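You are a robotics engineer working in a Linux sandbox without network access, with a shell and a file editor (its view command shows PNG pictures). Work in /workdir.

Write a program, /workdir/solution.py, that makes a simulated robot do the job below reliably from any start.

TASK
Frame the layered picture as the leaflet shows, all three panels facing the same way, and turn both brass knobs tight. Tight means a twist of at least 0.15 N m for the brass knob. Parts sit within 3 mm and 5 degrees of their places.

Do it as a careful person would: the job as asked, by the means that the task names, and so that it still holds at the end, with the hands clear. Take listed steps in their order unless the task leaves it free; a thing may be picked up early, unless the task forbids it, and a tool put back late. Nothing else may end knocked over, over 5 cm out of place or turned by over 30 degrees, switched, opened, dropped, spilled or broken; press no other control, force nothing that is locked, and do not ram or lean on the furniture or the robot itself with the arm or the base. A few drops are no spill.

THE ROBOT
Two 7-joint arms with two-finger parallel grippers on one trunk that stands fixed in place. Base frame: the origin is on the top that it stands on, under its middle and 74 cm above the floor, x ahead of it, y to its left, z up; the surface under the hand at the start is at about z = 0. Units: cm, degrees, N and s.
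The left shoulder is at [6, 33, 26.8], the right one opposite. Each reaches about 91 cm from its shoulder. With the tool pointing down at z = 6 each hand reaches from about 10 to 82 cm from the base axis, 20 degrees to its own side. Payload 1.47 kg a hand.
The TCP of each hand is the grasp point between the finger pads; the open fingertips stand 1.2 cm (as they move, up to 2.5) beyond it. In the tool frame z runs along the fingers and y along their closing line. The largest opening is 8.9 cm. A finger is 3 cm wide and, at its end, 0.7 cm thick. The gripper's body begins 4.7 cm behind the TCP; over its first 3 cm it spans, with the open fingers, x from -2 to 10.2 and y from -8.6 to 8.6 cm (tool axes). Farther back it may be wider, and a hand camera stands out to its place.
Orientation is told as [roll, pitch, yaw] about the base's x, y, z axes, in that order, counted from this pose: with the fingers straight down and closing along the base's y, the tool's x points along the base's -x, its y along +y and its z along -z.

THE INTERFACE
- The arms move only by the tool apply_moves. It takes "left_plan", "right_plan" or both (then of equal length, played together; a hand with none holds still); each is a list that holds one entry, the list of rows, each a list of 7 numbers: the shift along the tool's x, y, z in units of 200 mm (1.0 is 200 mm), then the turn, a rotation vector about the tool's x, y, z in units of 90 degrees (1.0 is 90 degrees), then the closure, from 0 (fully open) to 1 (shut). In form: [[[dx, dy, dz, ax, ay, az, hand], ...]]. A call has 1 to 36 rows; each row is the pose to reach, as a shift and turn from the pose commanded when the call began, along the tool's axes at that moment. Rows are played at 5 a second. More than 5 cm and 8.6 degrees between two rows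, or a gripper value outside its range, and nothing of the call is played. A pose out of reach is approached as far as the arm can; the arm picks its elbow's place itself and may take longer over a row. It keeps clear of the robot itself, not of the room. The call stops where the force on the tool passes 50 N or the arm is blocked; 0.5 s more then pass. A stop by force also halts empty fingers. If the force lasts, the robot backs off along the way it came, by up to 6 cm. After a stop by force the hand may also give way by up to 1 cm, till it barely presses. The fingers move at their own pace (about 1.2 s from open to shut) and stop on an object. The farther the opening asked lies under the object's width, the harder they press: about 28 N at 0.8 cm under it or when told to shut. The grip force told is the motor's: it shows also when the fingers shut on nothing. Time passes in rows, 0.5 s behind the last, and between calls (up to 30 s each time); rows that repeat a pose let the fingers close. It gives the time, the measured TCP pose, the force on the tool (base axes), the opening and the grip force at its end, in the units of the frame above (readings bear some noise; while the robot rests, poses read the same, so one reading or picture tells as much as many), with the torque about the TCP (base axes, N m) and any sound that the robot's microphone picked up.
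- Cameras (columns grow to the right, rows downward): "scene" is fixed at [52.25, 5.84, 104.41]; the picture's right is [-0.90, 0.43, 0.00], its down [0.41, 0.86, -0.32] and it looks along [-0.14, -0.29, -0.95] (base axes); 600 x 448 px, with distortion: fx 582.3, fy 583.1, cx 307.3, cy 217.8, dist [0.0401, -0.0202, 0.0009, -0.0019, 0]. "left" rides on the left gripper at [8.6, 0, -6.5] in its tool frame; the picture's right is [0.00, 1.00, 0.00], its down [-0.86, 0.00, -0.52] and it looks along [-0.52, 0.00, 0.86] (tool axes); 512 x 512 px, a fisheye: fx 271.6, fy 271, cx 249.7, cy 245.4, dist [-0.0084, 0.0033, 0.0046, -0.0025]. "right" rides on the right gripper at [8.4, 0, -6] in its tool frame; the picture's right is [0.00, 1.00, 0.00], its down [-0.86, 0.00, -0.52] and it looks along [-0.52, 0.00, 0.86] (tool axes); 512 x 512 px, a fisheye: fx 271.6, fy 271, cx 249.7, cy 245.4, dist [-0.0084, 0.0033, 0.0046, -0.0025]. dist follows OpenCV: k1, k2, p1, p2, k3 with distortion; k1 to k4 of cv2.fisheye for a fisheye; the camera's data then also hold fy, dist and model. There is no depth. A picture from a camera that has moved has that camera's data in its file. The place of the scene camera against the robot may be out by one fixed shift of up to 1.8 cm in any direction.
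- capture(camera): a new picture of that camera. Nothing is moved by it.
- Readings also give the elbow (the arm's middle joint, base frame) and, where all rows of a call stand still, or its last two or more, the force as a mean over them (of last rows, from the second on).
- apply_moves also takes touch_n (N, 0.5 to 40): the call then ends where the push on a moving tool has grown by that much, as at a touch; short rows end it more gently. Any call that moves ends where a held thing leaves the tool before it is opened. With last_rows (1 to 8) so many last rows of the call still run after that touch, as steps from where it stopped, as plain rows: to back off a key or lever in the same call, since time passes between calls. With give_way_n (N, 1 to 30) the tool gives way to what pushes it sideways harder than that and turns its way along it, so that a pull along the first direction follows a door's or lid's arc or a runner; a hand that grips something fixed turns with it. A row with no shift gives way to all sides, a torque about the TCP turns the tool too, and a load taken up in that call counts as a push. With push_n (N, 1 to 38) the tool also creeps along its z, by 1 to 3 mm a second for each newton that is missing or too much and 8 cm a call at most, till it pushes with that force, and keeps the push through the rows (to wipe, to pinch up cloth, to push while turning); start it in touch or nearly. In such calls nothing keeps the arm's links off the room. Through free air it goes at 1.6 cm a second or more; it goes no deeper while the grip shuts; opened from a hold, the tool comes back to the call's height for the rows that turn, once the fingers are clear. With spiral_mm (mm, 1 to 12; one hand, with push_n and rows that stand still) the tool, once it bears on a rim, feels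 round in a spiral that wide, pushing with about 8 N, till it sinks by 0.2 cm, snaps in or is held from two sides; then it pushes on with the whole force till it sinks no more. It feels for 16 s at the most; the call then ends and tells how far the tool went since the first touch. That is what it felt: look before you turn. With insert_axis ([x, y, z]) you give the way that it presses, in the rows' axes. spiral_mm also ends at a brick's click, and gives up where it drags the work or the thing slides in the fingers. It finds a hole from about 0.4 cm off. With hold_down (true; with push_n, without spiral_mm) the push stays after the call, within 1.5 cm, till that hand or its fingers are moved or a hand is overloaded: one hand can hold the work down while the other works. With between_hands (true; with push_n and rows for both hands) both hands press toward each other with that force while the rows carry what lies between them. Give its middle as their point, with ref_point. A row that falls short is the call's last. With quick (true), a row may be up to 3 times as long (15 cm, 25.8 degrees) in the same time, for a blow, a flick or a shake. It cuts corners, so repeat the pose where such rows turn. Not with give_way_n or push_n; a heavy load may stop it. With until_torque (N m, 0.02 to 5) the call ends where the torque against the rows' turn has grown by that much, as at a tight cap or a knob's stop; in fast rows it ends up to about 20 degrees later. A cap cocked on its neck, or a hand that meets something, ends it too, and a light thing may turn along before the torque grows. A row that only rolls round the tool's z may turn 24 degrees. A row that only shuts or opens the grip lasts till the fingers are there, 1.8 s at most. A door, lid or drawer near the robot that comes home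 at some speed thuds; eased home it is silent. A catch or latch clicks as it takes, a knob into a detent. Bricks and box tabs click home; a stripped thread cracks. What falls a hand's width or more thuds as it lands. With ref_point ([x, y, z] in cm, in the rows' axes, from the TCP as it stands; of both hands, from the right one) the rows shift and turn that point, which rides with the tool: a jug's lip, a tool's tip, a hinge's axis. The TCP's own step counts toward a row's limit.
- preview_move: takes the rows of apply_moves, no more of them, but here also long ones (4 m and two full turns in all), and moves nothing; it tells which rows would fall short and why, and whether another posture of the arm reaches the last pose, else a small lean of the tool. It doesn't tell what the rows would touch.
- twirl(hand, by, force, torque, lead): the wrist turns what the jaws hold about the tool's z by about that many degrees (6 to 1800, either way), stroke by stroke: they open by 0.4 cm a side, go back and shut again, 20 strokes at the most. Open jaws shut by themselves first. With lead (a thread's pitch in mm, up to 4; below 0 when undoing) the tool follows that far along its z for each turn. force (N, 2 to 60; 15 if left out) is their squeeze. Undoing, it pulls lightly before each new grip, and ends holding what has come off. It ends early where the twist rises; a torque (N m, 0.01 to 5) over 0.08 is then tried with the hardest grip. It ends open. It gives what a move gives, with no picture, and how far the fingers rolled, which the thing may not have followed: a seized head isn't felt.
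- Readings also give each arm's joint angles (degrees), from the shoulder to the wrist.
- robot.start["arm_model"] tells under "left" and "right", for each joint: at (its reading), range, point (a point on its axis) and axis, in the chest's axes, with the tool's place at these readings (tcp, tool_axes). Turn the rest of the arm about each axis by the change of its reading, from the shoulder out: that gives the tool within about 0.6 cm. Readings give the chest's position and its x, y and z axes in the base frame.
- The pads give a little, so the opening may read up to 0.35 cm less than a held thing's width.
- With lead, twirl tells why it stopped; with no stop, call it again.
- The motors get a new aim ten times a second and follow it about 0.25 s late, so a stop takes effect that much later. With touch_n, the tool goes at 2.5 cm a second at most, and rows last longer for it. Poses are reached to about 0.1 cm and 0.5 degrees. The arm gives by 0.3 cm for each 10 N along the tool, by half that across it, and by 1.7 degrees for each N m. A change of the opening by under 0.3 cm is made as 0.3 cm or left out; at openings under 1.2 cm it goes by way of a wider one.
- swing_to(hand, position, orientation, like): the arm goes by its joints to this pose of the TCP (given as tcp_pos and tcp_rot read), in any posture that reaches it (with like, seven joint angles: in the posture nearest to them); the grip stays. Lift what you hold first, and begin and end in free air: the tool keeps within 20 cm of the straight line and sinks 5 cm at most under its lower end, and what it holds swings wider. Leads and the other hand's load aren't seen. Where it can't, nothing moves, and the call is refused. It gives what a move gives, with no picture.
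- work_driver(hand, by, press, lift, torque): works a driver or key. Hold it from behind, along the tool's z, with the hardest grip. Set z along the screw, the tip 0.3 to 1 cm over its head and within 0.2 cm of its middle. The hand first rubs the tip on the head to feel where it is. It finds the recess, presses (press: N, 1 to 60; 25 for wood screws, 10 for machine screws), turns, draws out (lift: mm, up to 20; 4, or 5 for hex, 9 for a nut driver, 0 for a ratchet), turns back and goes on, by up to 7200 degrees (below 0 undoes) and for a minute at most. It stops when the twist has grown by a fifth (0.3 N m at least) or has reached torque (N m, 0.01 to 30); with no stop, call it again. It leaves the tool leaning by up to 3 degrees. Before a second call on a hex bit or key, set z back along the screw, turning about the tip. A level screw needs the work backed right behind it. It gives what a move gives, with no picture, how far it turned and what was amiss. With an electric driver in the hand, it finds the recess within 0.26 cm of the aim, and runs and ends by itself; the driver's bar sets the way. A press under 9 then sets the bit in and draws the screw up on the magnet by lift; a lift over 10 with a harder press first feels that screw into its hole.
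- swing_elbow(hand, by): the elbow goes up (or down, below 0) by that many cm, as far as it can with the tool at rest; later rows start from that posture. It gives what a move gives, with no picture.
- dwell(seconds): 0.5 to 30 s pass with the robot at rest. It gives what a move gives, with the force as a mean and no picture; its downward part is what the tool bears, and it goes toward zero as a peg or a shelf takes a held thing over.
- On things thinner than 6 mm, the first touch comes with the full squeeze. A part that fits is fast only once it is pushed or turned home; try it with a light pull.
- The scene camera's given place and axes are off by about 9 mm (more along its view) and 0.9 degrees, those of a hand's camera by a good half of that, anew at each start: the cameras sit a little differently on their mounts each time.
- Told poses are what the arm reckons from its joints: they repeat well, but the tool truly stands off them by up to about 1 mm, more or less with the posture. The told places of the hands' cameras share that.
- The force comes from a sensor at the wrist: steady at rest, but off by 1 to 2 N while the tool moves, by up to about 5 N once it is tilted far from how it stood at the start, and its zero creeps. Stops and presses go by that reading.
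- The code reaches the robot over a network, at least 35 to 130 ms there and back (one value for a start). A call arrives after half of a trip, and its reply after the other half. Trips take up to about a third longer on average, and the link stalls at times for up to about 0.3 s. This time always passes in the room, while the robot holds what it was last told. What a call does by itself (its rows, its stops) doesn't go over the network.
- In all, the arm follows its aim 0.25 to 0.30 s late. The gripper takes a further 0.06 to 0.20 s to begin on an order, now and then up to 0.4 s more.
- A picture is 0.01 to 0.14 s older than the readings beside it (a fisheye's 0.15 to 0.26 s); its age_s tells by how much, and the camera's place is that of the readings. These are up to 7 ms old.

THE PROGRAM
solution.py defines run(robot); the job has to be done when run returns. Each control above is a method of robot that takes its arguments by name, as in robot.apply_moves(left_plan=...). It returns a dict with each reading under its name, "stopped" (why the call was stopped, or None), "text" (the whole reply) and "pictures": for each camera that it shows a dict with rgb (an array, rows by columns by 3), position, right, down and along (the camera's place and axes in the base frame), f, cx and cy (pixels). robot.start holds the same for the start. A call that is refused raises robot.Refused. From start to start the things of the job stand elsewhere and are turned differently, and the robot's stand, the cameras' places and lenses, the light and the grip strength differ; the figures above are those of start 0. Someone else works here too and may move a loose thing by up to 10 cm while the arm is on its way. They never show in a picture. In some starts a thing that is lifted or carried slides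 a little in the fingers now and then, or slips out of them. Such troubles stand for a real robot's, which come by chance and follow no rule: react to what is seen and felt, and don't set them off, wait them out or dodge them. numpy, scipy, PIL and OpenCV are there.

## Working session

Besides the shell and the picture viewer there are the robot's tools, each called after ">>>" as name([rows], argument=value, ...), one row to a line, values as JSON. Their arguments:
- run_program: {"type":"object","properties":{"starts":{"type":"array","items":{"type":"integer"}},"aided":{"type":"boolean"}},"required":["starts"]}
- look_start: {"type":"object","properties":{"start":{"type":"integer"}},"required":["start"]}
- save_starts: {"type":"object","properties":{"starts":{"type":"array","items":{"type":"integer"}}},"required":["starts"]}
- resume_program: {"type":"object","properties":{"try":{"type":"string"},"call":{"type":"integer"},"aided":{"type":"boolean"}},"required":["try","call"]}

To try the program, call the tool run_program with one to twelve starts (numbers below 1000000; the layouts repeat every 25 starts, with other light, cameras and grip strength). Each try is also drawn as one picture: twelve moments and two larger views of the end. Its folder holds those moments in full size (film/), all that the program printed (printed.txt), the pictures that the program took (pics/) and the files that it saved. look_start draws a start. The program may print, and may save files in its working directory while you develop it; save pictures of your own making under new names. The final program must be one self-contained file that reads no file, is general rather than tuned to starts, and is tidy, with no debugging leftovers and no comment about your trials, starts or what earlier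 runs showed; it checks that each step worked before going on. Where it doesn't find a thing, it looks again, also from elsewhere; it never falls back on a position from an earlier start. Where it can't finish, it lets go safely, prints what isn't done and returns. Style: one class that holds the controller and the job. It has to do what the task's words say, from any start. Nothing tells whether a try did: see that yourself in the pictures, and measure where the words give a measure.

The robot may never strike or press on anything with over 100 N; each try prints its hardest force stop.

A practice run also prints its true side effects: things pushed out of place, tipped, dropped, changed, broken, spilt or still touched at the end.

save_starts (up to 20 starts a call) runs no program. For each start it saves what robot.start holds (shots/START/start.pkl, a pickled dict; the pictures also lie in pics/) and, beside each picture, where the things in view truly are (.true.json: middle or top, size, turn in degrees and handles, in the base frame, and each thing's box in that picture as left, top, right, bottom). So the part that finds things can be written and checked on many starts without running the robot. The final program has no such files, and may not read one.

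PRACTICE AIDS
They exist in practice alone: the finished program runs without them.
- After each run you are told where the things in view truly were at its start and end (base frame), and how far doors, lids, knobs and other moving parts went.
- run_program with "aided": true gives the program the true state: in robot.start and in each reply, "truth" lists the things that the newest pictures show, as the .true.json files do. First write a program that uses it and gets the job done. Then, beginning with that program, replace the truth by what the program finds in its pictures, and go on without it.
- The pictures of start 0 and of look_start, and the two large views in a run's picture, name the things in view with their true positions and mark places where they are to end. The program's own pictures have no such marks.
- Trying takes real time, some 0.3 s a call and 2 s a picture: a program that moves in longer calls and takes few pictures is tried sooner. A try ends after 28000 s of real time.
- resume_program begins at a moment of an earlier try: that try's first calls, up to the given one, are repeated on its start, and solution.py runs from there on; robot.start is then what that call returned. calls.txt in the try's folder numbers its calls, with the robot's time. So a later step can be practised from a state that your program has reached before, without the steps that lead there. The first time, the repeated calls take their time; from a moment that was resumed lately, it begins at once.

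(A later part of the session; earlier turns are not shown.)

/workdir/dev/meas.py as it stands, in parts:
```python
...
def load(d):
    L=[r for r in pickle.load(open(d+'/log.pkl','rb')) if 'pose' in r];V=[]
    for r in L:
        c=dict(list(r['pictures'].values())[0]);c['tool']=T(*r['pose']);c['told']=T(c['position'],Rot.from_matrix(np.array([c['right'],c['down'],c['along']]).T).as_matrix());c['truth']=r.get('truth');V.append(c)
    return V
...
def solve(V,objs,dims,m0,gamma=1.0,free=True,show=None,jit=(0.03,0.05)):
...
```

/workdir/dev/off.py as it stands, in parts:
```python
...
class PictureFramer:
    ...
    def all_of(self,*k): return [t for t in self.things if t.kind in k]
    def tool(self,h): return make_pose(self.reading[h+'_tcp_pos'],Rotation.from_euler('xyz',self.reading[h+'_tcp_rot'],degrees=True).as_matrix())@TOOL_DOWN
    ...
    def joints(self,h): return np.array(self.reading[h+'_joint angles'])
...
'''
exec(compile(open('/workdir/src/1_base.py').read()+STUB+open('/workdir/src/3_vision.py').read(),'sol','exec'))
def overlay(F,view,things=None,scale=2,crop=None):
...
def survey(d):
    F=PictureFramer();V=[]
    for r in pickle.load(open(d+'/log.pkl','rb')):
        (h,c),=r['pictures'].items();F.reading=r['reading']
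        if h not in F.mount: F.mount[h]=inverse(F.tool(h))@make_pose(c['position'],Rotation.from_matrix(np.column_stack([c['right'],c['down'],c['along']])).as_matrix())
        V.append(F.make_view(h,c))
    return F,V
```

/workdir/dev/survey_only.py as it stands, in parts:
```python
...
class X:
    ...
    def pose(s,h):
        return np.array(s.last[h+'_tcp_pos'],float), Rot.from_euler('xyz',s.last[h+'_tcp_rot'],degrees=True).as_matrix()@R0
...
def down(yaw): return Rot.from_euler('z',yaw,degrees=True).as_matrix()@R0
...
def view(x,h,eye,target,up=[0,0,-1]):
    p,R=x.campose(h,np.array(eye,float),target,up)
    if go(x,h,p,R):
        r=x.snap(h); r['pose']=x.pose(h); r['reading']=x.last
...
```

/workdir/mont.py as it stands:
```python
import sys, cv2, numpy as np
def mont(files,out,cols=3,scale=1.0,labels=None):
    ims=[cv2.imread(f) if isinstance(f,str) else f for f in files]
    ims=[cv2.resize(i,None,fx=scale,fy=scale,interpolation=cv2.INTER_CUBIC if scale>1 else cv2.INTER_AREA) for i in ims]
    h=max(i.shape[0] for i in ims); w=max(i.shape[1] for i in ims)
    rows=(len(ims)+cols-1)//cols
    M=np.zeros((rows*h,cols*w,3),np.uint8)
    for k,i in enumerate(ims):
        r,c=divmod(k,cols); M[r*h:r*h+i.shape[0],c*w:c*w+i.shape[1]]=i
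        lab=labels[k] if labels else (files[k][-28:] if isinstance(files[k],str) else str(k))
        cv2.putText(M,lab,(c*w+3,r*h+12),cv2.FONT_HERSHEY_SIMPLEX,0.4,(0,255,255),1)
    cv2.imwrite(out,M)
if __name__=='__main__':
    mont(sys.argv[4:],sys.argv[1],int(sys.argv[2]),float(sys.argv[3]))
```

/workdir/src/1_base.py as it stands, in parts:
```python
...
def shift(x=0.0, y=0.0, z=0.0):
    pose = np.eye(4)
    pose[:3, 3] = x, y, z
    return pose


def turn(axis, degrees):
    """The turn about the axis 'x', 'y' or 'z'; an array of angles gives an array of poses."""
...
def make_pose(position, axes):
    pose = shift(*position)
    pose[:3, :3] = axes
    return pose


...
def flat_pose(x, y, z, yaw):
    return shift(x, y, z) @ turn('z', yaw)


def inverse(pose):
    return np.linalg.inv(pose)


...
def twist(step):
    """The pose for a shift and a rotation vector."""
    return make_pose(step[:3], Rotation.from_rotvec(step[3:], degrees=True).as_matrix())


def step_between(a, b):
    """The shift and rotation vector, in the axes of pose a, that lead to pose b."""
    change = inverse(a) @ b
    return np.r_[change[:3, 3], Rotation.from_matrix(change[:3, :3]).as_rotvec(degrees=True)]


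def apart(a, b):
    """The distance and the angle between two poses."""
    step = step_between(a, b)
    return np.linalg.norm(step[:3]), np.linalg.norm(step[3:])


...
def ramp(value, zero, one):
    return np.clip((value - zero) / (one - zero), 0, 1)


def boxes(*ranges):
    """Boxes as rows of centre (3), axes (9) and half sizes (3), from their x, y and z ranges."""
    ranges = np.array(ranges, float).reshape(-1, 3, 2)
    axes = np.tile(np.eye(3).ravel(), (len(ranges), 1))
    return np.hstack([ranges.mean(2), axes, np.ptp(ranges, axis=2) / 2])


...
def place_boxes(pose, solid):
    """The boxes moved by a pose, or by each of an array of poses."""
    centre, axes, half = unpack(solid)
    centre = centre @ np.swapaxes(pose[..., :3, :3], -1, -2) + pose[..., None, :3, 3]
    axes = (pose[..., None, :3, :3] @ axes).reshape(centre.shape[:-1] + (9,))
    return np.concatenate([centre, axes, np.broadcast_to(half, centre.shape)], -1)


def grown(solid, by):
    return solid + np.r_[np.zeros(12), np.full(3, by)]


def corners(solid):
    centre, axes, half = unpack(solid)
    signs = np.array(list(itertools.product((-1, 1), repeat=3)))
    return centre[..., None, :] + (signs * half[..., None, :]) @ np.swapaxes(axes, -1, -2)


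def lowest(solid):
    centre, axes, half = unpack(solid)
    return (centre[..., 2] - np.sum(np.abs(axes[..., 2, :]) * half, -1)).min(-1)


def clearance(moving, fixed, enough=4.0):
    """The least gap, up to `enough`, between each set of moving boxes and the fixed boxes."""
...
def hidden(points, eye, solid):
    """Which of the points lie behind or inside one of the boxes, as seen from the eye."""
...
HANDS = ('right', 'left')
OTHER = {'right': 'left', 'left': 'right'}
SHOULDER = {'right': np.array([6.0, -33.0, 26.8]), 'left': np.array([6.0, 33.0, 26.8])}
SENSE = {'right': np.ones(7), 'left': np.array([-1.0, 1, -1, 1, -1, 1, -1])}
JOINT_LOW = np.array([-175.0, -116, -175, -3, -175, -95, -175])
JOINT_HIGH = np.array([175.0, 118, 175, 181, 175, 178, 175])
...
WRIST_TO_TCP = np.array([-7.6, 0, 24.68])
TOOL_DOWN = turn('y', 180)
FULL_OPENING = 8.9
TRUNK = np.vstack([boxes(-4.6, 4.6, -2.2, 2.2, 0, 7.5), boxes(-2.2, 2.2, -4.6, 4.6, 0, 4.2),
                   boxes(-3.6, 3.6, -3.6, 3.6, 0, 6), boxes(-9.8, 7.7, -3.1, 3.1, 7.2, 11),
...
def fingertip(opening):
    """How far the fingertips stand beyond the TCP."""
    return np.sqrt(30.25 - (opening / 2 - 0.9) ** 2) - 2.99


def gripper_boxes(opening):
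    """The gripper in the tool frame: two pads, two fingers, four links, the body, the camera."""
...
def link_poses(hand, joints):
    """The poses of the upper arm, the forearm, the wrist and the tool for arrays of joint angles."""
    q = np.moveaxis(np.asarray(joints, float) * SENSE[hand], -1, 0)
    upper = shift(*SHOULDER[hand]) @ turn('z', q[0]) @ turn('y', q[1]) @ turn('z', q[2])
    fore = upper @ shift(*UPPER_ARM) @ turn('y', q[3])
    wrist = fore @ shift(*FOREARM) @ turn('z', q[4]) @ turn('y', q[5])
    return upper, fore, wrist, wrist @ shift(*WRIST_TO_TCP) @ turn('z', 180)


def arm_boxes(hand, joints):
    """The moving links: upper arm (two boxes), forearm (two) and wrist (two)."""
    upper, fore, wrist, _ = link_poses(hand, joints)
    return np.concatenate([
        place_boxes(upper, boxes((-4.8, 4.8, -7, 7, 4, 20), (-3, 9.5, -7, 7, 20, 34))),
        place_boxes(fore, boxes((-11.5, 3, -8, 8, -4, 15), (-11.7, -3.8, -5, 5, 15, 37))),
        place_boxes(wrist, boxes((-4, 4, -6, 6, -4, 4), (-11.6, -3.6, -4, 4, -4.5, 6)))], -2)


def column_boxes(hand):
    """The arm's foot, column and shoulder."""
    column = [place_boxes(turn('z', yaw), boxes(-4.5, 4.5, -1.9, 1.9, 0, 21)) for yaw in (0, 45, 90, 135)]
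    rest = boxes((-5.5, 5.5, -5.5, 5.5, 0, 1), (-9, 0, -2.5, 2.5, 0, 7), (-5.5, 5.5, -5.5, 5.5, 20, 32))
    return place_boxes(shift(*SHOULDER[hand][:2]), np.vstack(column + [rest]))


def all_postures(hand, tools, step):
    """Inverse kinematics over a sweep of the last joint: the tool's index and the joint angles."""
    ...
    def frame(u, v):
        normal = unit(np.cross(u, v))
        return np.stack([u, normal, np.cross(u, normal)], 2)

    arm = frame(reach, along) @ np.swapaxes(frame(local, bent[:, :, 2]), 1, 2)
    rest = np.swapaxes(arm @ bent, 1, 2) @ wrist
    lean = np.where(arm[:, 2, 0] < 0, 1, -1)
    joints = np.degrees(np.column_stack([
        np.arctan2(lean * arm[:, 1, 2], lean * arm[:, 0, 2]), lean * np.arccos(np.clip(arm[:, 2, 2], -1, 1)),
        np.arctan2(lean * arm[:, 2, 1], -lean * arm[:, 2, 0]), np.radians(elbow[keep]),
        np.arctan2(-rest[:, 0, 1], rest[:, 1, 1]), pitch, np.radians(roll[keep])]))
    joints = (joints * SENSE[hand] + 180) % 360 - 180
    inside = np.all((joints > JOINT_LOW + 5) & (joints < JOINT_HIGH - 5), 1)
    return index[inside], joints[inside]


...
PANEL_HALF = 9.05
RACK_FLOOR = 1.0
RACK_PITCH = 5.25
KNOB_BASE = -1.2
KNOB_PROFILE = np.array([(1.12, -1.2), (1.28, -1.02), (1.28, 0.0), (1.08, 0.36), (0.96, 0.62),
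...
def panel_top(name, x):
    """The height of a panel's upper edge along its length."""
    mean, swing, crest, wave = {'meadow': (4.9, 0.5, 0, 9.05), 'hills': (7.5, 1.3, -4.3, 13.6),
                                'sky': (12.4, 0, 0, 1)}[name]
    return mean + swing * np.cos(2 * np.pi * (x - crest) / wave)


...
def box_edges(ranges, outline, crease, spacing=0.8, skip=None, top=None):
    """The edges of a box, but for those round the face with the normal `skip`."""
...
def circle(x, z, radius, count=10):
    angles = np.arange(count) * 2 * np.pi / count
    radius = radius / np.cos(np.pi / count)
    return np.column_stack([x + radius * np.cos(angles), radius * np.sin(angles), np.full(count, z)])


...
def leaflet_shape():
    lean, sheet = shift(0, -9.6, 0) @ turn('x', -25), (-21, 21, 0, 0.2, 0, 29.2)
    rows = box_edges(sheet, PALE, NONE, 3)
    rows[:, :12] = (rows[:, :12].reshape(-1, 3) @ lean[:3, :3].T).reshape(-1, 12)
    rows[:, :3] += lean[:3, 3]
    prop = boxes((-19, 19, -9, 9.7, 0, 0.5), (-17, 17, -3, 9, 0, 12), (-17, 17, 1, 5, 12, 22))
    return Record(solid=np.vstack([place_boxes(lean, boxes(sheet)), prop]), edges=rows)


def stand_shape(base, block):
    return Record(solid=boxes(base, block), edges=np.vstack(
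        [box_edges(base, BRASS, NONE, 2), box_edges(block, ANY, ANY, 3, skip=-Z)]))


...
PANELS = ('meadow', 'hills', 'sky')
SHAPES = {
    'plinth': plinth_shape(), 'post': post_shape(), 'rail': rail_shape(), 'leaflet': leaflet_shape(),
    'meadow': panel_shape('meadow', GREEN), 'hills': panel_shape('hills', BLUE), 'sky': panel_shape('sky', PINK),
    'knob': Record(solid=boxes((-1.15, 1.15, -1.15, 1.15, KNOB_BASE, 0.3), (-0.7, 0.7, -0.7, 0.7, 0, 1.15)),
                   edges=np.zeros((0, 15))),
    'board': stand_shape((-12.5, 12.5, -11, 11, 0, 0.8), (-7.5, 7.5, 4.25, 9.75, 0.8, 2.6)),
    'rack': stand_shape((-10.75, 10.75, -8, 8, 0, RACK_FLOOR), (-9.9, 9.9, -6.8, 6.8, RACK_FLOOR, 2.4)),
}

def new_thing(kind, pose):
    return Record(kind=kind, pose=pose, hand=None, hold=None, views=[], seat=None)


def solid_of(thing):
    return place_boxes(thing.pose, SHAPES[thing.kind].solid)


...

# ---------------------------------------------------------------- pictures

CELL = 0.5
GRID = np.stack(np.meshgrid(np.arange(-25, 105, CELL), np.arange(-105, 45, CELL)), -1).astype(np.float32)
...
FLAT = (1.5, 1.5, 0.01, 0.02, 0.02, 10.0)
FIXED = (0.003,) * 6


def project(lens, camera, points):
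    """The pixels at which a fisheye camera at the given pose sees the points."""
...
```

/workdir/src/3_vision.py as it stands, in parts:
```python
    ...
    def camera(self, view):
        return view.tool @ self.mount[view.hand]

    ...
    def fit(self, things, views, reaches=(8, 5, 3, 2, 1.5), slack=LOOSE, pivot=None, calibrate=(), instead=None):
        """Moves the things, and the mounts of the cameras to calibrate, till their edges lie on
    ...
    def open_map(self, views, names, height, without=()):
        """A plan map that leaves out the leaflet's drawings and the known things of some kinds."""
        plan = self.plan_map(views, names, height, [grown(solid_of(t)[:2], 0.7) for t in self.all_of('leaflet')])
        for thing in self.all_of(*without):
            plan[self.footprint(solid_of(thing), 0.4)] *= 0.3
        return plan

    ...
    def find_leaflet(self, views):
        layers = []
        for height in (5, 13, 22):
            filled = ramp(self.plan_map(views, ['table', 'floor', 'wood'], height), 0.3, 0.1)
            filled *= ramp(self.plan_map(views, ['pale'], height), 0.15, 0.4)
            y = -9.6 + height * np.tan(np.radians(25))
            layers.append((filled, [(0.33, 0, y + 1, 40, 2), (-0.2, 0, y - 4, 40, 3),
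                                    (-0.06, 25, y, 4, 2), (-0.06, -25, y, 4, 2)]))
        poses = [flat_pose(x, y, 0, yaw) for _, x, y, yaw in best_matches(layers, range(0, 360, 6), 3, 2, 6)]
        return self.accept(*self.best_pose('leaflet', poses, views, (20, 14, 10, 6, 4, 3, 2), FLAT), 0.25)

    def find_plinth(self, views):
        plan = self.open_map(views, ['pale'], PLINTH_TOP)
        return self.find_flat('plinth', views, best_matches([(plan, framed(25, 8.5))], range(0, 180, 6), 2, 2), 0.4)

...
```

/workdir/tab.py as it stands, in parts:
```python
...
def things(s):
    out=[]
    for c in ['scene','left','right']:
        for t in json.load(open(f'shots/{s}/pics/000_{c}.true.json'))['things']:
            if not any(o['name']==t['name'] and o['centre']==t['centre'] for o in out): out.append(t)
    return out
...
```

View /workdir/v/a.png

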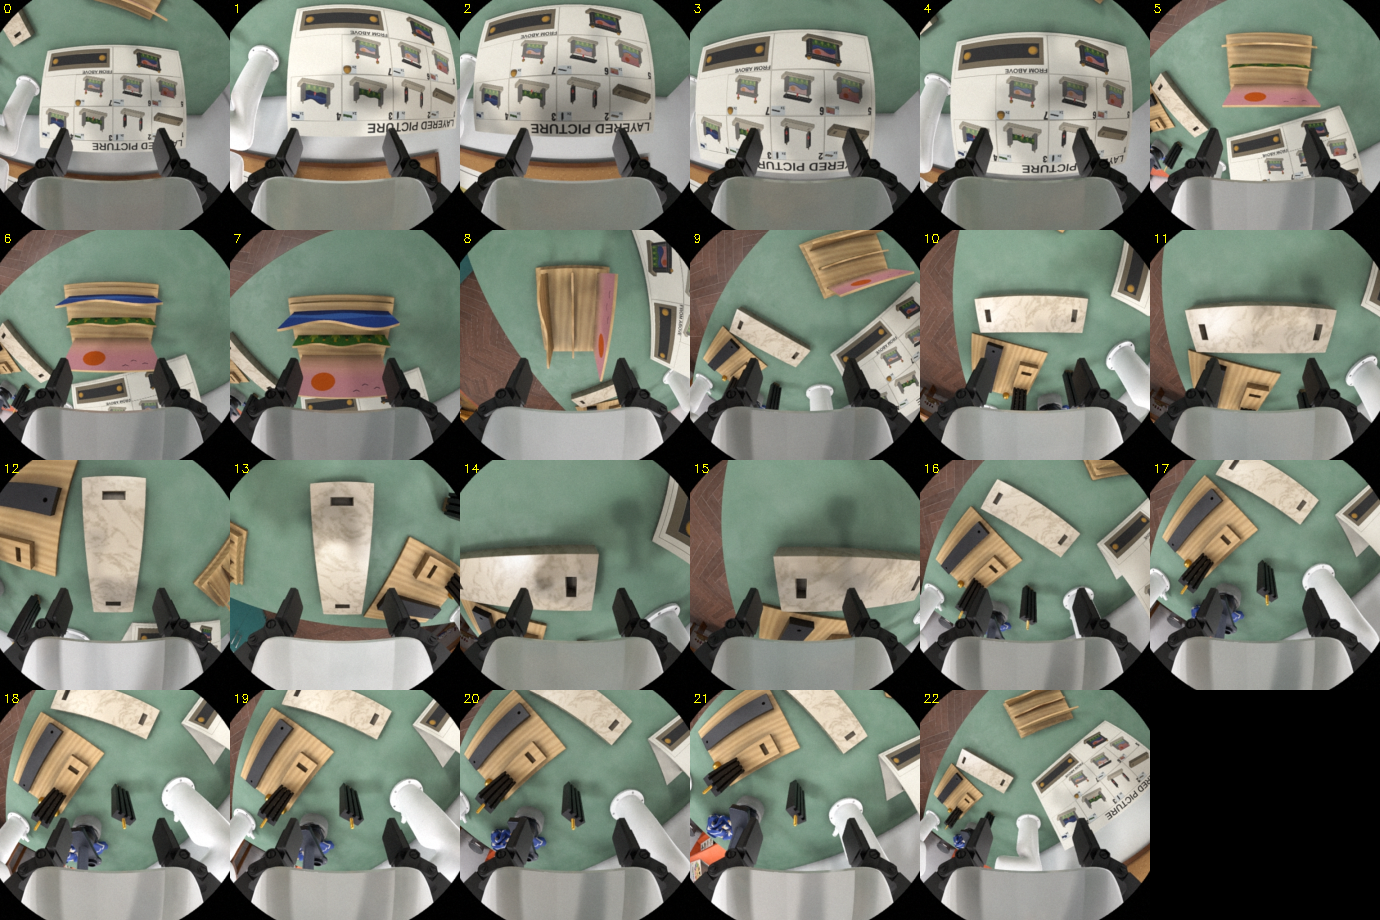

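```bash
cd /workdir && cat >> dev/off.py <<'E'
def closeups(d):
    F=PictureFramer();V=[]
    for r in pickle.load(open(d+'/log.pkl','rb')):
        if 'pose' not in r: continue
        (h,c),=r['pictures'].items();tool=make_pose(*r['pose'])
        if h not in F.mount: F.mount[h]=inverse(tool)@make_pose(c['position'],Rotation.from_matrix(np.column_stack([c['right'],c['down'],c['along']])).as_matrix())
        rows,columns=np.indices((512,512));inside=(np.hypot(columns-c['cx'],rows-c['cy'])<275).astype(np.uint8)
        V.append(Record(hand=h,lens=c,tool=tool,robot=place_boxes(tool,gripper_boxes(8.9)[:10]),inside=inside,light=None,materials=None))
    return F,V
def wire(F,view,solid,scale=4,size=(700,500),at=None):
    cam=F.camera(view);c=project(view.lens,cam,(solid[:1,:3] if at is None else np.array([at],float)))[0]
    M=np.array([[scale,0,size[0]/2-scale*c[0]],[0,scale,size[1]/2-scale*c[1]]])
    im=cv2.warpAffine(view.lens['rgb'][:,:,::-1].copy(),M,size,flags=cv2.INTER_CUBIC)
    for b in corners(solid):
        for i,j in itertools.combinations(range(8),2):
            if bin(i^j).count('1')==1:
                P=b[i]+np.linspace(0,1,max(3,int(np.linalg.norm(b[j]-b[i])*2)))[:,None]*(b[j]-b[i])
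                P=P[~hidden(P,cam[:3,3],grown(solid,-.02))]
                for p in project(view.lens,cam,P)@M[:,:2].T+M[:,2]: cv2.circle(im,tuple(np.round(p).astype(int)),1,(0,0,255),-1)
    return im
E
cat > t2.py <<'E'
exec(open('dev/off.py').read())
F,V=closeups('runs/005_start0')
p=new_thing('plinth',flat_pose(35.4,-14.7,0,-124));F.things=[p]
print(F.fit([p],V[9:20],(14,10,6,4,3,2,1.5),FLAT,calibrate=('right',)).match,p.pose[:3,3]);F.calibrated={'right'}
r=new_thing('rack',flat_pose(59,-37.1,0,115))
for k,y in(('hills',-5.25),('meadow',0),('sky',5.25)): F.things.append(new_thing(k,r.pose@shift(0,y,1)))
print(F.fit([r],V[5:10],slack=FLAT).match,r.pose[:3,3])
F.things.append(r)
for t in F.things[1:4]: print(F.fit([t],V[5:10]).match,step_between(r.pose,t.pose))
mont([wire(F,V[i],solid_of(r),s) for i,s in((5,3),(8,2.4),(9,3),(22,4))],'v/a.png',2,1)
E
python3 t2.py
```

```text
0.9263373681317113 [ 35.31 -14.69  -0.  ]
0.3928564263153627 [ 59.1  -37.08  -0.  ]
0.7712346974570309 [-0.04 -5.17  1.13 -0.11  0.14 -0.09]
0.7716445294728478 [ 0.03 -0.01  1.05 -0.63  0.05 -0.03]
0.7893636953107629 [ 0.02  5.23  1.01 -0.05 -0.   -0.13]
```

View /workdir/v/a.png

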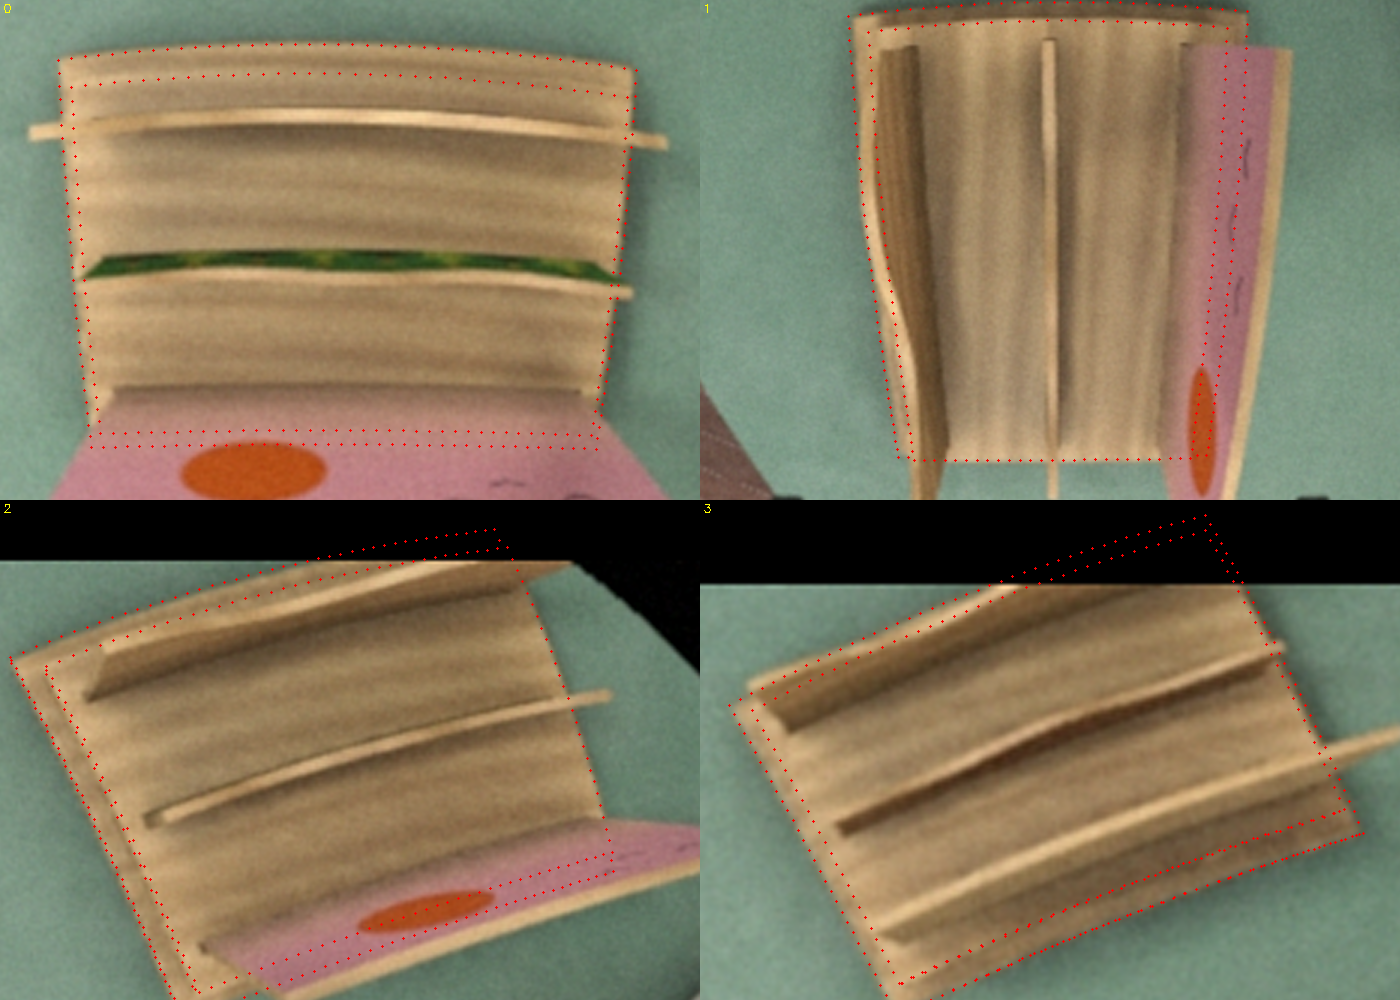

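```bash
cd /workdir && cat >> t2.py <<'E'
for hx,hy in [(x,6.8) for x in (9.7,9.8,9.9,10,10.1,10.25)]+[(9.9,y) for y in np.arange(6,8,.15)]:
    SHAPES['rack']=stand_shape((-10.75, 10.75, -8, 8, 0, 1), (-hx,hx,-hy,hy,1, 2.4))
    print(round(hx,2),round(hy,2),round(F.fit([r],V[5:10]+[V[22],V[13]],(1.5,),slack=FIXED).evidence,1),end=' | ')
print()
for lean in (25,26,27,28,30,32):
  for L in (29.2,29.7,30.2,30.7):
    sheet=(-21,21,0,.2,0,L);SHAPES['leaflet']=Record(solid=boxes(sheet),edges=box_edges(sheet,PALE,NONE,2))
    B=flat_pose(36.6,-56.1,0,135);l=new_thing('leaflet',B@shift(0,-9.6,0)@turn('x',-lean))
    f=F.fit([l],[V[i] for i in (0,1,3,4,5,22)],(12,8,5,3,2,1.5))
    if lean in(25,30):print(lean,L,round(f.match,2),step_between(B,l.pose))
E
python3 t2.py | tail -9
```

```text
9.7 6.8 -29.6 | 9.8 6.8 -13.3 | 9.9 6.8 19.0 | 10 6.8 48.3 | 10.1 6.8 27.9 | 10.25 6.8 -12.8 | 9.9 6.0 3.1 | 9.9 6.15 -0.4 | 9.9 6.3 0.7 | 9.9 6.45 1.0 | 9.9 6.6 -4.9 | 9.9 6.75 4.6 | 9.9 6.9 33.2 | 9.9 7.05 8.2 | 9.9 7.2 24.6 | 9.9 7.35 10.8 | 9.9 7.5 19.8 | 9.9 7.65 1.7 | 9.9 7.8 -3.7 | 9.9 7.95 20.5 | 
25 29.2 0.55 [ -0.13  -9.69   0.43 -28.72  -0.97  -0.89]
25 29.7 0.64 [ -0.06  -9.76   0.63 -29.6   -0.38  -0.43]
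25 30.2 0.59 [ -0.07  -9.7    0.44 -29.12  -0.57  -0.6 ]
25 30.7 0.71 [  0.02  -9.75   0.56 -30.05  -0.04  -0.16]
30 29.2 0.71 [  0.02  -9.71   0.41 -29.79  -0.11  -0.22]
30 29.7 0.68 [  0.    -9.76   0.6  -30.04  -0.19  -0.31]
30 30.2 0.74 [  0.04  -9.72   0.41 -29.93   0.12  -0.04]
30 30.7 0.56 [  0.04  -9.64   0.26 -29.58   0.67   0.42]
```

```bash
cd /workdir && python3 - <<'E'
import re
s=open('src/1_base.py').read()
s=s.replace("""    lean, sheet = shift(0, -9.6, 0) @ turn('x', -25), (-21, 21, 0, 0.2, 0, 29.2)""","""    lean, sheet = shift(0, -9.7, 0.4) @ turn('x', -30), (-21, 21, 0, 0.2, 0, 30.2)""")
s=s.replace("(-17, 17, -3, 9, 0, 12), (-17, 17, 1, 5, 12, 22))","(-17, 17, -2, 9, 0, 12), (-17, 17, 3.5, 7, 12, 22))")
s=s.replace("(-9.9, 9.9, -6.8, 6.8, RACK_FLOOR, 2.4)","(-10, 10, -7.25, 7.25, RACK_FLOOR, RACK_TOP)").replace("RACK_FLOOR = 1.0\n","RACK_FLOOR = 1.0\nRACK_TOP = 2.4\n")
s=s.replace("shift(*WRIST_TO_TCP) @ turn('z', 180)","shift(*WRIST_TO_TCP) @ turn('z', 180 + q[6])")
open('src/1_base.py','w').write(s)
s=open('src/3_vision.py').read()
s=s.replace("y = -9.6 + height * np.tan(np.radians(25))","y = -9.9 + height * np.tan(np.radians(30))")
open('src/3_vision.py','w').write(s)
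E
cat > t2.py <<'E'
exec(open('dev/off.py').read())
out=[]
for n in (101,118,102,109,114,124):
    F,V=survey(f'runs/008_start{n}')
    l=F.find_leaflet(V);F.find_plinth(V);F.fit(F.all_of('plinth'),V,(10,6,4,3,2,1.5),FLAT,calibrate=HANDS);F.calibrated=set(HANDS)
    up=np.min([F.open_map(V,['black'],z) for z in (5,9,13)],0)
    im=np.dstack([up,F.open_map(V,['table'],0)*.6,F.open_map(V,['floor'],0)])
    out.append((im[::-1]*255).astype(np.uint8))
    q=F.joints('right');print(apart(link_poses('right',q)[3],F.tool('right')),apart(link_poses('left',F.joints('left'))[3],F.tool('left')))
for h in HANDS:
    i,Q=all_postures(h,F.tool(h)[None],8);print(len(Q),max(apart(T,F.tool(h)) for T in link_poses(h,Q)[3]),Q[abs(Q-F.joints(h)).sum(1).argmin()],F.joints(h))
mont(out,'v/a.png',3,1.6)
E
python3 t2.py
```

```text
(np.float64(0.040878202924432595), np.float64(0.051887515600523834)) (np.float64(0.03021788831019687), np.float64(0.05833057340672064))
(np.float64(0.05455541003493186), np.float64(0.12399012592835613)) (np.float64(0.058162453465923844), np.float64(0.04250363501928093))
(np.float64(0.06726428082845942), np.float64(0.12447005159103278)) (np.float64(0.06673231263254076), np.float64(0.062399589718706835))
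(np.float64(0.07567559042399824), np.float64(0.10982498446355017)) (np.float64(0.058565315000033605), np.float64(0.022751005810498184))
(np.float64(0.02900547066866572), np.float64(0.03658504433937074)) (np.float64(0.019020972052361397), np.float64(0.0944120306043807))
(np.float64(0.0240525205787702), np.float64(0.06759521299775145)) (np.float64(0.028633318616547488), np.float64(0.10136813827907264))
27 (np.float64(4.3800795900274466e-14), np.float64(6.097355424626782e-14)) [  5.24 -28.38  -3.47 115.2   -1.63  93.36  32.  ] [ -0.2 -28.3   0.3 115.2   0.1  93.3  30. ]
22 (np.float64(3.5704330589399866e-14), np.float64(5.599775707038243e-14)) [ 41.28 -24.94  -4.52 112.63  -2.05  92.21  32.  ] [ 33.6 -24.9   1.  112.7   0.3  92.1  29.5]
```

View /workdir/v/a.png

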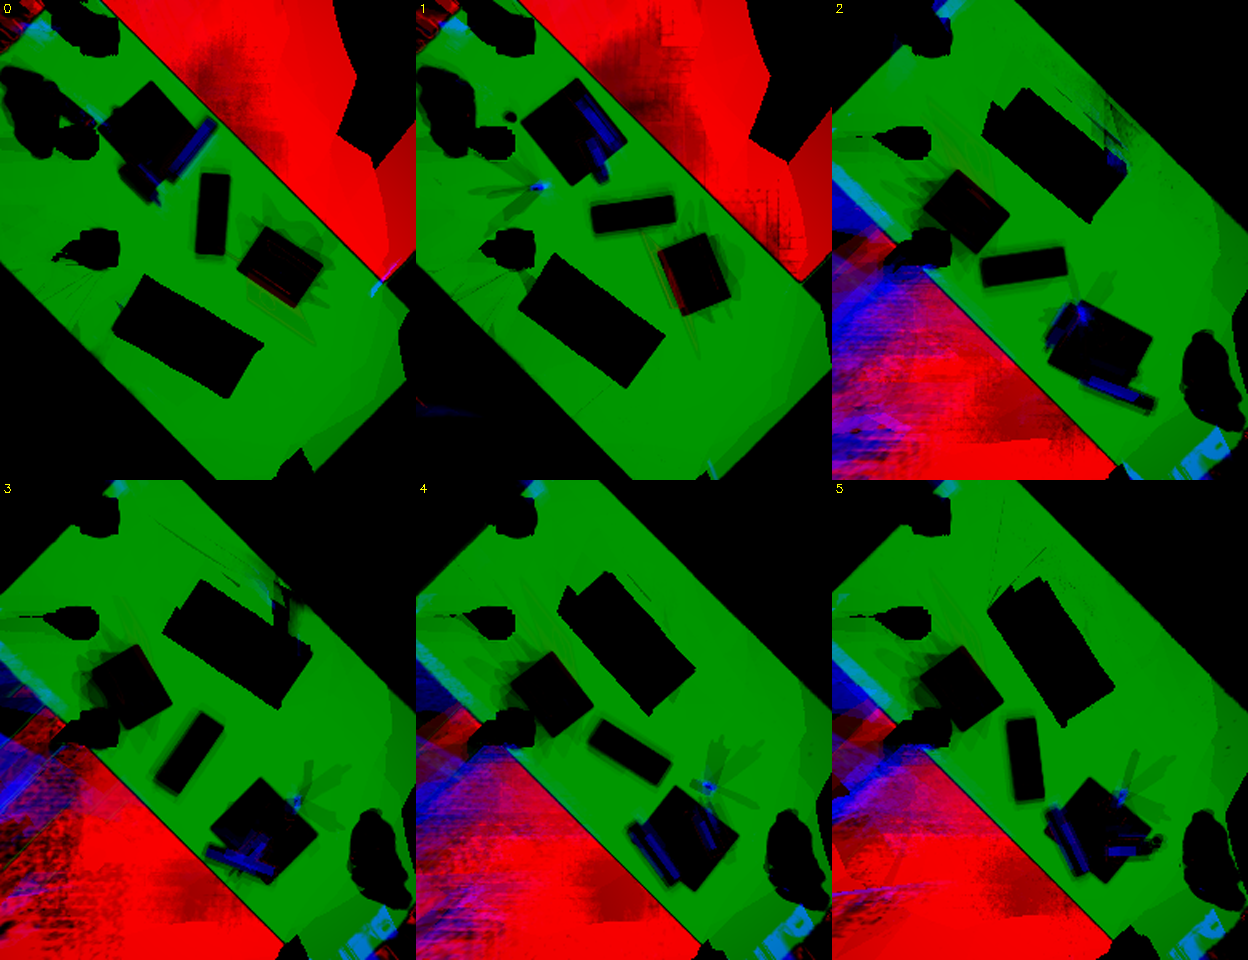

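```bash
cd /workdir && python3 - <<'E'
s=open('src/1_base.py').read()
s=s.replace('''def arm_boxes(hand, joints):
    """The moving links: upper arm (two boxes), forearm (two) and wrist (two)."""
    upper, fore, wrist, _ = link_poses(hand, joints)
    return np.concatenate([
        place_boxes(upper, boxes((-4.8, 4.8, -7, 7, 4, 20), (-3, 9.5, -7, 7, 20, 34))),
        place_boxes(fore, boxes((-11.5, 3, -8, 8, -4, 15), (-11.7, -3.8, -5, 5, 15, 37))),
        place_boxes(wrist, boxes((-4, 4, -6, 6, -4, 4), (-11.6, -3.6, -4, 4, -4.5, 6)))], -2)
''','''def arm_boxes(hand, joints):
    """The moving links: upper arm (two boxes), forearm (two) and wrist (two)."""
    return np.concatenate([place_boxes(pose, link) for pose, link in zip(link_poses(hand, joints), LINKS)], -2)
''')
s=s.replace('''TRUNK = np.vstack''','''LINKS = (boxes((-4.8, 4.8, -7, 7, 4, 20), (-3, 9.5, -7, 7, 20, 34)),
         boxes((-11.5, 3, -8, 8, -4, 15), (-11.7, -3.8, -5, 5, 15, 37)),
         boxes((-4, 4, -6, 6, -4, 4), (-11.6, -3.6, -4, 4, -4.5, 6)))
TRUNK = np.vstack''')
s=s.replace('''    inside = np.all((joints > JOINT_LOW + 5) & (joints < JOINT_HIGH - 5), 1)
    return index[inside], joints[inside]
''','''    inside = joint_room(joints).min(1) > 5
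    return index[inside], joints[inside]


def joint_room(joints):
    return np.minimum(joints - JOINT_LOW, JOINT_HIGH - joints)


def follow(hand, joints, tools):
    """The postures next to the given ones that reach the tool poses, and which of them do."""
    scale = np.array([20, 20, 20, 1])
    for _ in range(4):
        poses = link_poses(hand, joints[:, None] + 0.01 * np.eye(8, 7, -1))[3]
        slopes = 100 * ((poses[:, 1:] - poses[:, :1]) * scale).reshape(-1, 7, 16)
        miss = ((tools - poses[:, 0]) * scale).reshape(-1, 16, 1)
        change = np.linalg.solve(slopes @ np.swapaxes(slopes, 1, 2) + 1e-4 * np.eye(7), slopes @ miss)
        joints = joints + np.clip(change[..., 0], -15, 15)
    return joints, (np.abs(miss).max((1, 2)) < 0.1) & (joint_room(joints).min(1) > 4)


def strain(joints):
    """How awkward the postures are."""
    return ((joints[:, 2] / 50) ** 2 + 0.3 * (joints[:, 4] / 90) ** 2 + 0.5 * ramp(joints[:, 5], 20, -10)
            + np.sum(ramp(joint_room(joints), 30, 5) ** 2, 1))


def self_clearance(hand, joints, gripper):
    """The least gap that an arm, with these boxes in its tool frame, leaves to itself and its column."""
    upper, fore, wrist, tool = link_poses(hand, joints)
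    gripper = place_boxes(tool, gripper)
    end = np.concatenate([place_boxes(wrist, LINKS[2]), gripper], 1)
    return np.min([clearance(np.concatenate([place_boxes(fore, LINKS[1]), end], 1), column_boxes(hand)),
                   clearance(place_boxes(inverse(upper), end), LINKS[0]),
                   clearance(place_boxes(inverse(fore), gripper), LINKS[1]) + 2], 0)
''')
s=s.replace("JOINT_LOW = np.array([-175.0, -116, -175, -3,","JOINT_LOW = np.array([-175.0, -116, -175, 27,")
s=s.replace('''def new_thing(kind, pose):
    return Record(kind=kind, pose=pose, hand=None, hold=None, views=[], seat=None)
''','''def new_thing(kind, pose, base=None):
    """A thing may sit in a base, or be in a hand, which holds it at a pose in the tool frame."""
    return Record(kind=kind, pose=pose, base=base, hand=None, hold=None, done=False)
''')
s=s.replace('''# ---------------------------------------------------------------- pictures
''','''# ---------------------------------------------------------------- grasps

def new_grasp(point, side, lean, depth, width, cost, slide=0.0):
    """A grasp from above, turned by `side` and leaned about the closing line, whose fingertips
    stand `depth` beyond the point. Its pose is the tool's in the frame of the thing."""
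    pose = (shift(*point) @ turn('z', side) @ TOOL_DOWN @ turn('y', lean)
            @ shift(slide, 0, depth - fingertip(width)))
    opening = width + (0.9 if width < 1 else 1.4)
    return Record(pose=pose, width=width, opening=opening, cost=cost,
                  solid=np.vstack([gripper_boxes(opening), gripper_boxes(width)[:2]]))


def post_grasps():
    for side, lean, height in itertools.product((0, 90, 180, 270), range(-105, 106, 15), (10.5, 8.5, 6)):
        width = 2.0 if side % 180 else 4.6
        cost = abs(lean) / 150 + 0.6 * (lean > 20) + 0.2 * (width < 3) + 0.1 * abs(height - 9)
        yield new_grasp((0.2, 0, height), side, lean, 1.5, width, cost)
        if abs(lean) >= 30 and width > 3:
            depth = (0.7 - 1.5 * abs(np.cos(np.radians(lean)))) / abs(np.sin(np.radians(lean)))
            yield new_grasp((0.2, 0, height), side, lean, depth, width, cost + 0.8 - 0.4 * depth)


def panel_grasps(name):
    for side, lean, x, overlap in itertools.product((0, 180), range(-60, 61, 10), np.arange(-7.5, 8, 1.5), (1.5, 2.5)):
        cost = abs(lean) / 60 + abs(x) / 10 + 0.5 * (2.5 - overlap)
        yield new_grasp((x, 0, panel_top(name, x) - overlap + 1), side, lean, 1.0, 0.4, cost)


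def rail_grasps():
    for side, lean, x in itertools.product((0, 180), range(-45, 46, 15), (0, -2, 2, -4, 4, -6, 6)):
        depth = (0.5 - 1.5 * abs(np.sin(np.radians(lean)))) / np.cos(np.radians(lean))
        yield new_grasp((x, 0, 0), side, lean, depth, 4.6, abs(lean) / 40 + abs(x) / 4)


def knob_grasps():
    yield new_grasp((0, 0, -0.85), 0, 0, 0, 2.55, 0)
    for lean, slide in itertools.product(range(-165, 181, 15), (-0.7, -0.35, 0, 0.35, 0.7)):
        depth = 0.15 + 0.6 * ramp(abs(abs(lean) - 90), 50, 0)
        yield new_grasp((0, 0, -0.5), 0, lean, depth, 2.55, 0.5 + abs(slide) / 2, slide)


def usable_grasps(kind, grasps):
    """Those of the grasps in which only the fingers are near the thing."""
    grasps = list(grasps)
    gaps = clearance(np.array([grasp.solid[4:13] for grasp in grasps]), boxes())
    return [grasp for grasp in grasps
            if clearance(place_boxes(grasp.pose, grasp.solid[8:13])[None], SHAPES[kind].solid)[0] > 0.5]


GRASPS = {kind: usable_grasps(kind, grasps) for kind, grasps in [
    ('post', post_grasps()), ('rail', rail_grasps()), ('knob', knob_grasps()),
    *[(name, panel_grasps(name)) for name in PANELS]]}


def way_out(tools, depth):
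    """The poses through which the tool leaves with a thing that sits so deep: up, then away."""
    risen = shift(z=depth + 0.7) @ tools
    return risen, shift(z=4) @ risen if depth else risen @ shift(z=-6)


# ---------------------------------------------------------------- pictures
''')
s=s.replace('''    gaps = clearance(np.array([grasp.solid[4:13] for grasp in grasps]), boxes())
    return [grasp for grasp in grasps
            if clearance(place_boxes(grasp.pose, grasp.solid[8:13])[None], SHAPES[kind].solid)[0] > 0.5]
''','''    bodies = np.array([place_boxes(grasp.pose, grasp.solid[8:13]) for grasp in grasps])
    return list(itertools.compress(grasps, clearance(bodies, SHAPES[kind].solid) > 0.5))
''')
s=s.replace("FIXED = (0.003,) * 6\n","GRIPPED = (0.8, 0.05, 0.8, 1.0, 8.0, 1.0)\nKNOWN = (0.07, 0.07, 0.05, 0.3, 0.4, 0.3)\n")
open('src/1_base.py','w').write(s)
E
cat > src/2_motion.py <<'E'

class PictureFramer:
    """The robot's controller and its job. A step that doesn't work raises a RuntimeError."""

    def __init__(self, robot):
        self.robot = robot
        self.reading = robot.start
        self.closure = dict.fromkeys(HANDS, 0.0)
        self.parked = set()
        self.mount = {}
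        self.calibrated = set()
        self.things = []
        self.wall = boxes()
        self.table = np.ones(GRID.shape[:2], bool)
        self.bare = ~self.table
        self.facing = None

    def all_of(self, *kinds):
        return [thing for thing in self.things if thing.kind in kinds]

    def family(self, thing):
        """The thing and all that sits in it."""
        return [thing] + [other for other in self.things if other.base is thing]

    def others(self, things):
        return [other for other in self.things if not any(other is thing for thing in things)]

    def relocate(self, thing, pose):
        change = pose @ inverse(thing.pose)
        for member in self.family(thing)[1:]:
            member.pose = change @ member.pose
        thing.pose = pose

    # ------------------------------------------------------------ moving

    def tool(self, hand):
        axes = Rotation.from_euler('xyz', self.reading[hand + '_tcp_rot'], degrees=True).as_matrix()
        return make_pose(self.reading[hand + '_tcp_pos'], axes) @ TOOL_DOWN

    def width(self, hand):
        return self.reading[hand + '_grip_width']

    def joints(self, hand):
        return np.array(self.reading[hand + '_joint angles'], float)

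    def held(self, hand):
        return [thing for thing in self.things if thing.hand == hand]

    def hand_solid(self, hand):
        """The gripper and what it holds, in the tool frame."""
        return np.vstack([gripper_boxes(self.width(hand))] + [
            place_boxes(thing.hold, SHAPES[thing.kind].solid) for thing in self.held(hand)])

    def arm_solid(self, hand):
        return np.vstack([column_boxes(hand), arm_boxes(hand, self.joints(hand)),
                          place_boxes(self.tool(hand), self.hand_solid(hand))])

    def obstacles(self, hand, ignore=()):
        things = [solid_of(thing) for thing in self.others([*ignore, *self.held(hand)])]
        return np.vstack([TRUNK, self.wall, grown(self.arm_solid(OTHER[hand]), 1)] + things)

    def note(self, reply):
        """Takes in a reply's readings. True if the call ran to its end."""
        self.reading = reply
        for hand in HANDS:
            for thing in self.held(hand):
                thing.pose = self.tool(hand) @ thing.hold
                if self.width(hand) < thing.grasp.width - 0.8:
                    thing.hand = None
                    raise RuntimeError(f'the {thing.kind} slipped out of the fingers')
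        return not reply['stopped']

    def play(self, hand, path, **options):
        """Plays a row for each pose of the path. True if nothing stopped it."""
        for first in range(0, len(path), 36):
            rows = [(step_between(self.tool(hand), pose) / (20, 20, 20, 90, 90, 90)).tolist() + [self.closure[hand]]
                    for pose in path[first:first + 36]]
            if not self.note(self.robot.apply_moves(**{hand + '_plan': [rows]}, **options)):
                return False
        return True

    def glide(self, hand, *poses, pace=3.5, **options):
        """Moves in straight lines through the poses, by `pace` cm a row. True if nothing stopped it."""
        path, last = [], self.tool(hand)
        for pose in poses:
            step = step_between(last, pose)
            count = int(max(np.linalg.norm(step[:3]), np.linalg.norm(step[3:]) / 2.3) / pace) + 1
            path += [last @ twist(step * k / count) for k in range(1, count + 1)]
            last = pose
        return self.play(hand, path, **options)

    def move(self, hand, *poses, **options):
        """Glides through free air."""
        if not self.glide(hand, *poses, **options) or apart(self.tool(hand), poses[-1])[0] > 0.6:
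            raise RuntimeError(f'the {hand} hand did not get through: {self.reading["stopped"] or "out of reach"}')

    def grip(self, hand, opening):
        closure = float(1 - opening / FULL_OPENING)
        if closure != self.closure[hand]:
            self.closure[hand] = closure
            self.play(hand, [self.tool(hand)])

    def swing(self, hand, joints):
        """Goes to the posture by the joints, in parts that keep near a straight line."""
        start = self.joints(hand)
        for count in range(1, 6):
            postures = np.linspace(start, joints, 2 * count + 1)
            points = link_poses(hand, postures)[3][:, :3, 3]
            first, middle, last = points[:-1:2], points[1::2], points[2::2]
            if (np.linalg.norm(middle - (first + last) / 2, axis=1).max() < 12
                    and (np.minimum(first, last) - middle)[:, 2].max() < 2):
                break
        for posture in postures[2::2]:
            tool = link_poses(hand, posture)[3]
            angles = Rotation.from_matrix((tool @ TOOL_DOWN)[:3, :3]).as_euler('xyz', degrees=True)
            if not self.note(self.robot.swing_to(hand=hand, position=tool[:3, 3].tolist(),
                                                 orientation=angles.tolist(), like=posture.tolist())):
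                raise RuntimeError(f'the {hand} arm was stopped: {self.reading["stopped"]}')

    def travel(self, hand, joints):
        """Takes the arm to the posture, clear of everything."""
        if hand in self.parked or not self.parked:
            self.park(OTHER[hand])
        self.parked.discard(hand)
        self.take_route(hand, joints)

    def take_route(self, hand, joints):
        for refusals in range(5):
            route = next(itertools.islice(self.routes(hand, joints), 2 * refusals, None), None)
            if route is None:
                break
            try:
                for posture, straight in route:
                    if straight:
                        self.move(hand, link_poses(hand, posture)[3])
                    else:
                        self.swing(hand, posture)
                return
            except self.robot.Refused:
                continue
        raise RuntimeError(f'no free way was found for the {hand} arm')

    def park(self, hand):
        """Folds the arm up, away from the work."""
        if hand in self.parked:
            return
        tools = np.array([self.ready_pose(hand, 28, azimuth, 40) for azimuth in range(-120, 121, 10)])
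        costs, postures = self.postures(hand, [tools], self.hand_solid(hand), self.obstacles(hand), 2.5)
        work = np.array([thing.pose[:3, 3] for thing in self.others(self.all_of('leaflet'))] + [SHOULDER[OTHER[hand]]])
        costs -= np.linalg.norm(tools[:, None, :2, 3] - work[:, :2], axis=2).min(1).clip(0, 38) / 10
        costs += np.abs(postures - self.joints(hand))[:, 0] / 500
        self.take_route(hand, postures[costs.argmin()])
        self.parked.add(hand)

    @staticmethod
    def ready_pose(hand, radius, azimuth, height, spin=0):
        """A pose with the tool pointing down, at a distance and a bearing from the shoulder."""
        return flat_pose(*SHOULDER[hand][:2], height, azimuth) @ flat_pose(radius, 0, 0, 180 + spin) @ TOOL_DOWN

    # ------------------------------------------------------------ planning

    def postures(self, hand, stages, gripper, obstacles, margin):
        """For tool poses that run through the stages, the cost (infinite if it can't be done)
        and the posture at the last stage."""
        count = len(stages[0])
        gripper = np.broadcast_to(gripper, (count,) + gripper.shape[-2:])
        gaps = np.full(count, 4.0)
        for tools in stages + [(a + b) / 2 for a, b in zip(stages, stages[1:])]:
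            free = gaps > margin
            solid = place_boxes(tools[free], gripper[free])
            gaps[free] = np.min([gaps[free], clearance(solid, obstacles, margin + 1), lowest(solid)], 0)
        index, joints = all_postures(hand, stages[0][gaps > margin], 8)
        index, cost = np.nonzero(gaps > margin)[0][index], strain(joints)
        order = np.lexsort((cost, index))
        rank = np.arange(len(order)) - np.searchsorted(index[order], index[order])
        costs, postures = np.full(count, np.inf), np.zeros((count, 7))
        for batch in (order[rank < 2], order[(rank >= 2) & (rank % 2 == 0)]):
            batch = batch[cost[batch] + 1 < costs[index[batch]]]
            which, posture, total = index[batch], joints[batch], cost[batch]
            for tools in stages:
                posture, reached = follow(hand, posture, tools[which])
                arm = arm_boxes(hand, posture)
                room = np.min([clearance(arm, obstacles) - 1, lowest(arm) - 1,
                               self_clearance(hand, posture, gripper[which])], 0)
                total = np.maximum(total, strain(posture) + 2 * ramp(room, 2.5, 0))
                which, posture, total = (v[reached & (room > 0)] for v in (which, posture, total))
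            for k in np.argsort(-total):
                if total[k] < costs[which[k]]:
                    costs[which[k]], postures[which[k]] = total[k], posture[k]
        return costs + ramp(gaps, margin + 0.7, margin), postures

    def routes(self, hand, goal):
        """Clear routes to the posture, the shortest first: straight up, by the joints, straight down.
        A route is a list of postures, each with whether the tool goes there in a straight line."""
        start, gripper, obstacles = self.joints(hand), self.hand_solid(hand), self.obstacles(hand)

        def room(postures):
            solid = np.concatenate([arm_boxes(hand, postures), place_boxes(link_poses(hand, postures)[3], gripper)], 1)
            return solid[..., :3], np.min([clearance(solid, obstacles, 3), lowest(solid),
                                           self_clearance(hand, postures, gripper) + 1.5], 0)

        ends, end_room = room(np.array([start, goal]))

        def clear(first, last):
            places, gaps = room(np.linspace(first, last, int(np.abs(last - first).max() / 3) + 3)[1:])
            gone = np.linalg.norm(places[:, None] - ends, axis=3).max(2)
            return np.all(gaps > np.minimum(2.5, (np.minimum(end_room * 0.8, end_room - 0.1) + 0.06 * gone).min(1)))

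        def lifts(posture):
            found = [posture]
            while len(found) < 7:
                higher, reached = follow(hand, found[-1][None], shift(z=5) @ link_poses(hand, found[-1])[3])
                if not reached[0] or not clear(found[-1], higher[0]):
                    break
                found.append(higher[0])
            return found

        def length(*postures):
            return np.linalg.norm(np.diff(postures, axis=0) * (1, 1, 1, 1, 0.6, 0.6, 0.4), axis=1).sum()

        pairs = sorted(itertools.product(lifts(start), lifts(goal)), key=lambda pair: length(start, *pair, goal))
        chance = np.random.default_rng(0)
        detours = [(up, (up + down) / 2 + chance.normal(0, spread, 7), down)
                   for spread in np.linspace(10, 50, 300) for up, down in [pairs[chance.integers(len(pairs))]]]
        for route in pairs + detours:
            if all(joint_room(via).min() > 5 and room(via[None])[1][0] > 2.5 for via in route[1:-1]) and all(
                    clear(a, b) for a, b in zip(route, route[1:])):
                yield ([(route[0], True)] * (route[0] is not start) + [(posture, False) for posture in route[1:]]
                       + [(goal, True)] * (route[-1] is not goal))

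    def ways(self, thing, spot, hand, grasps):
        """For each grasp, the cheapest way for the hand to take the thing from the spot or set it there."""
        origin = np.eye(4) if spot.base is None else spot.base.pose
        tools = (origin @ np.array(spot.poses)[:, None] @ np.array([grasp.pose for grasp in grasps])).reshape(-1, 4, 4)
        gripper = np.array([grasp.solid for grasp in grasps] * len(spot.poses))
        risen, away = way_out(tools, spot.depth)
        obstacles = self.obstacles(hand, [thing])
        costs, postures = self.postures(hand, [tools, risen, away], gripper, obstacles, 0.12)
        for k in np.nonzero(costs < np.inf)[0]:
            pass
        costs = costs.reshape(len(spot.poses), -1) + np.array(spot.costs)[:, None]
        return [Record(cost=costs[k, g] + grasp.cost / 2, hand=hand, grasp=grasp, spot=spot, pose=spot.poses[k],
                       joints=postures[k * len(grasps) + g])
                for g, (grasp, k) in enumerate(zip(grasps, costs.argmin(0)))]
E
```

```text
(no output)
```

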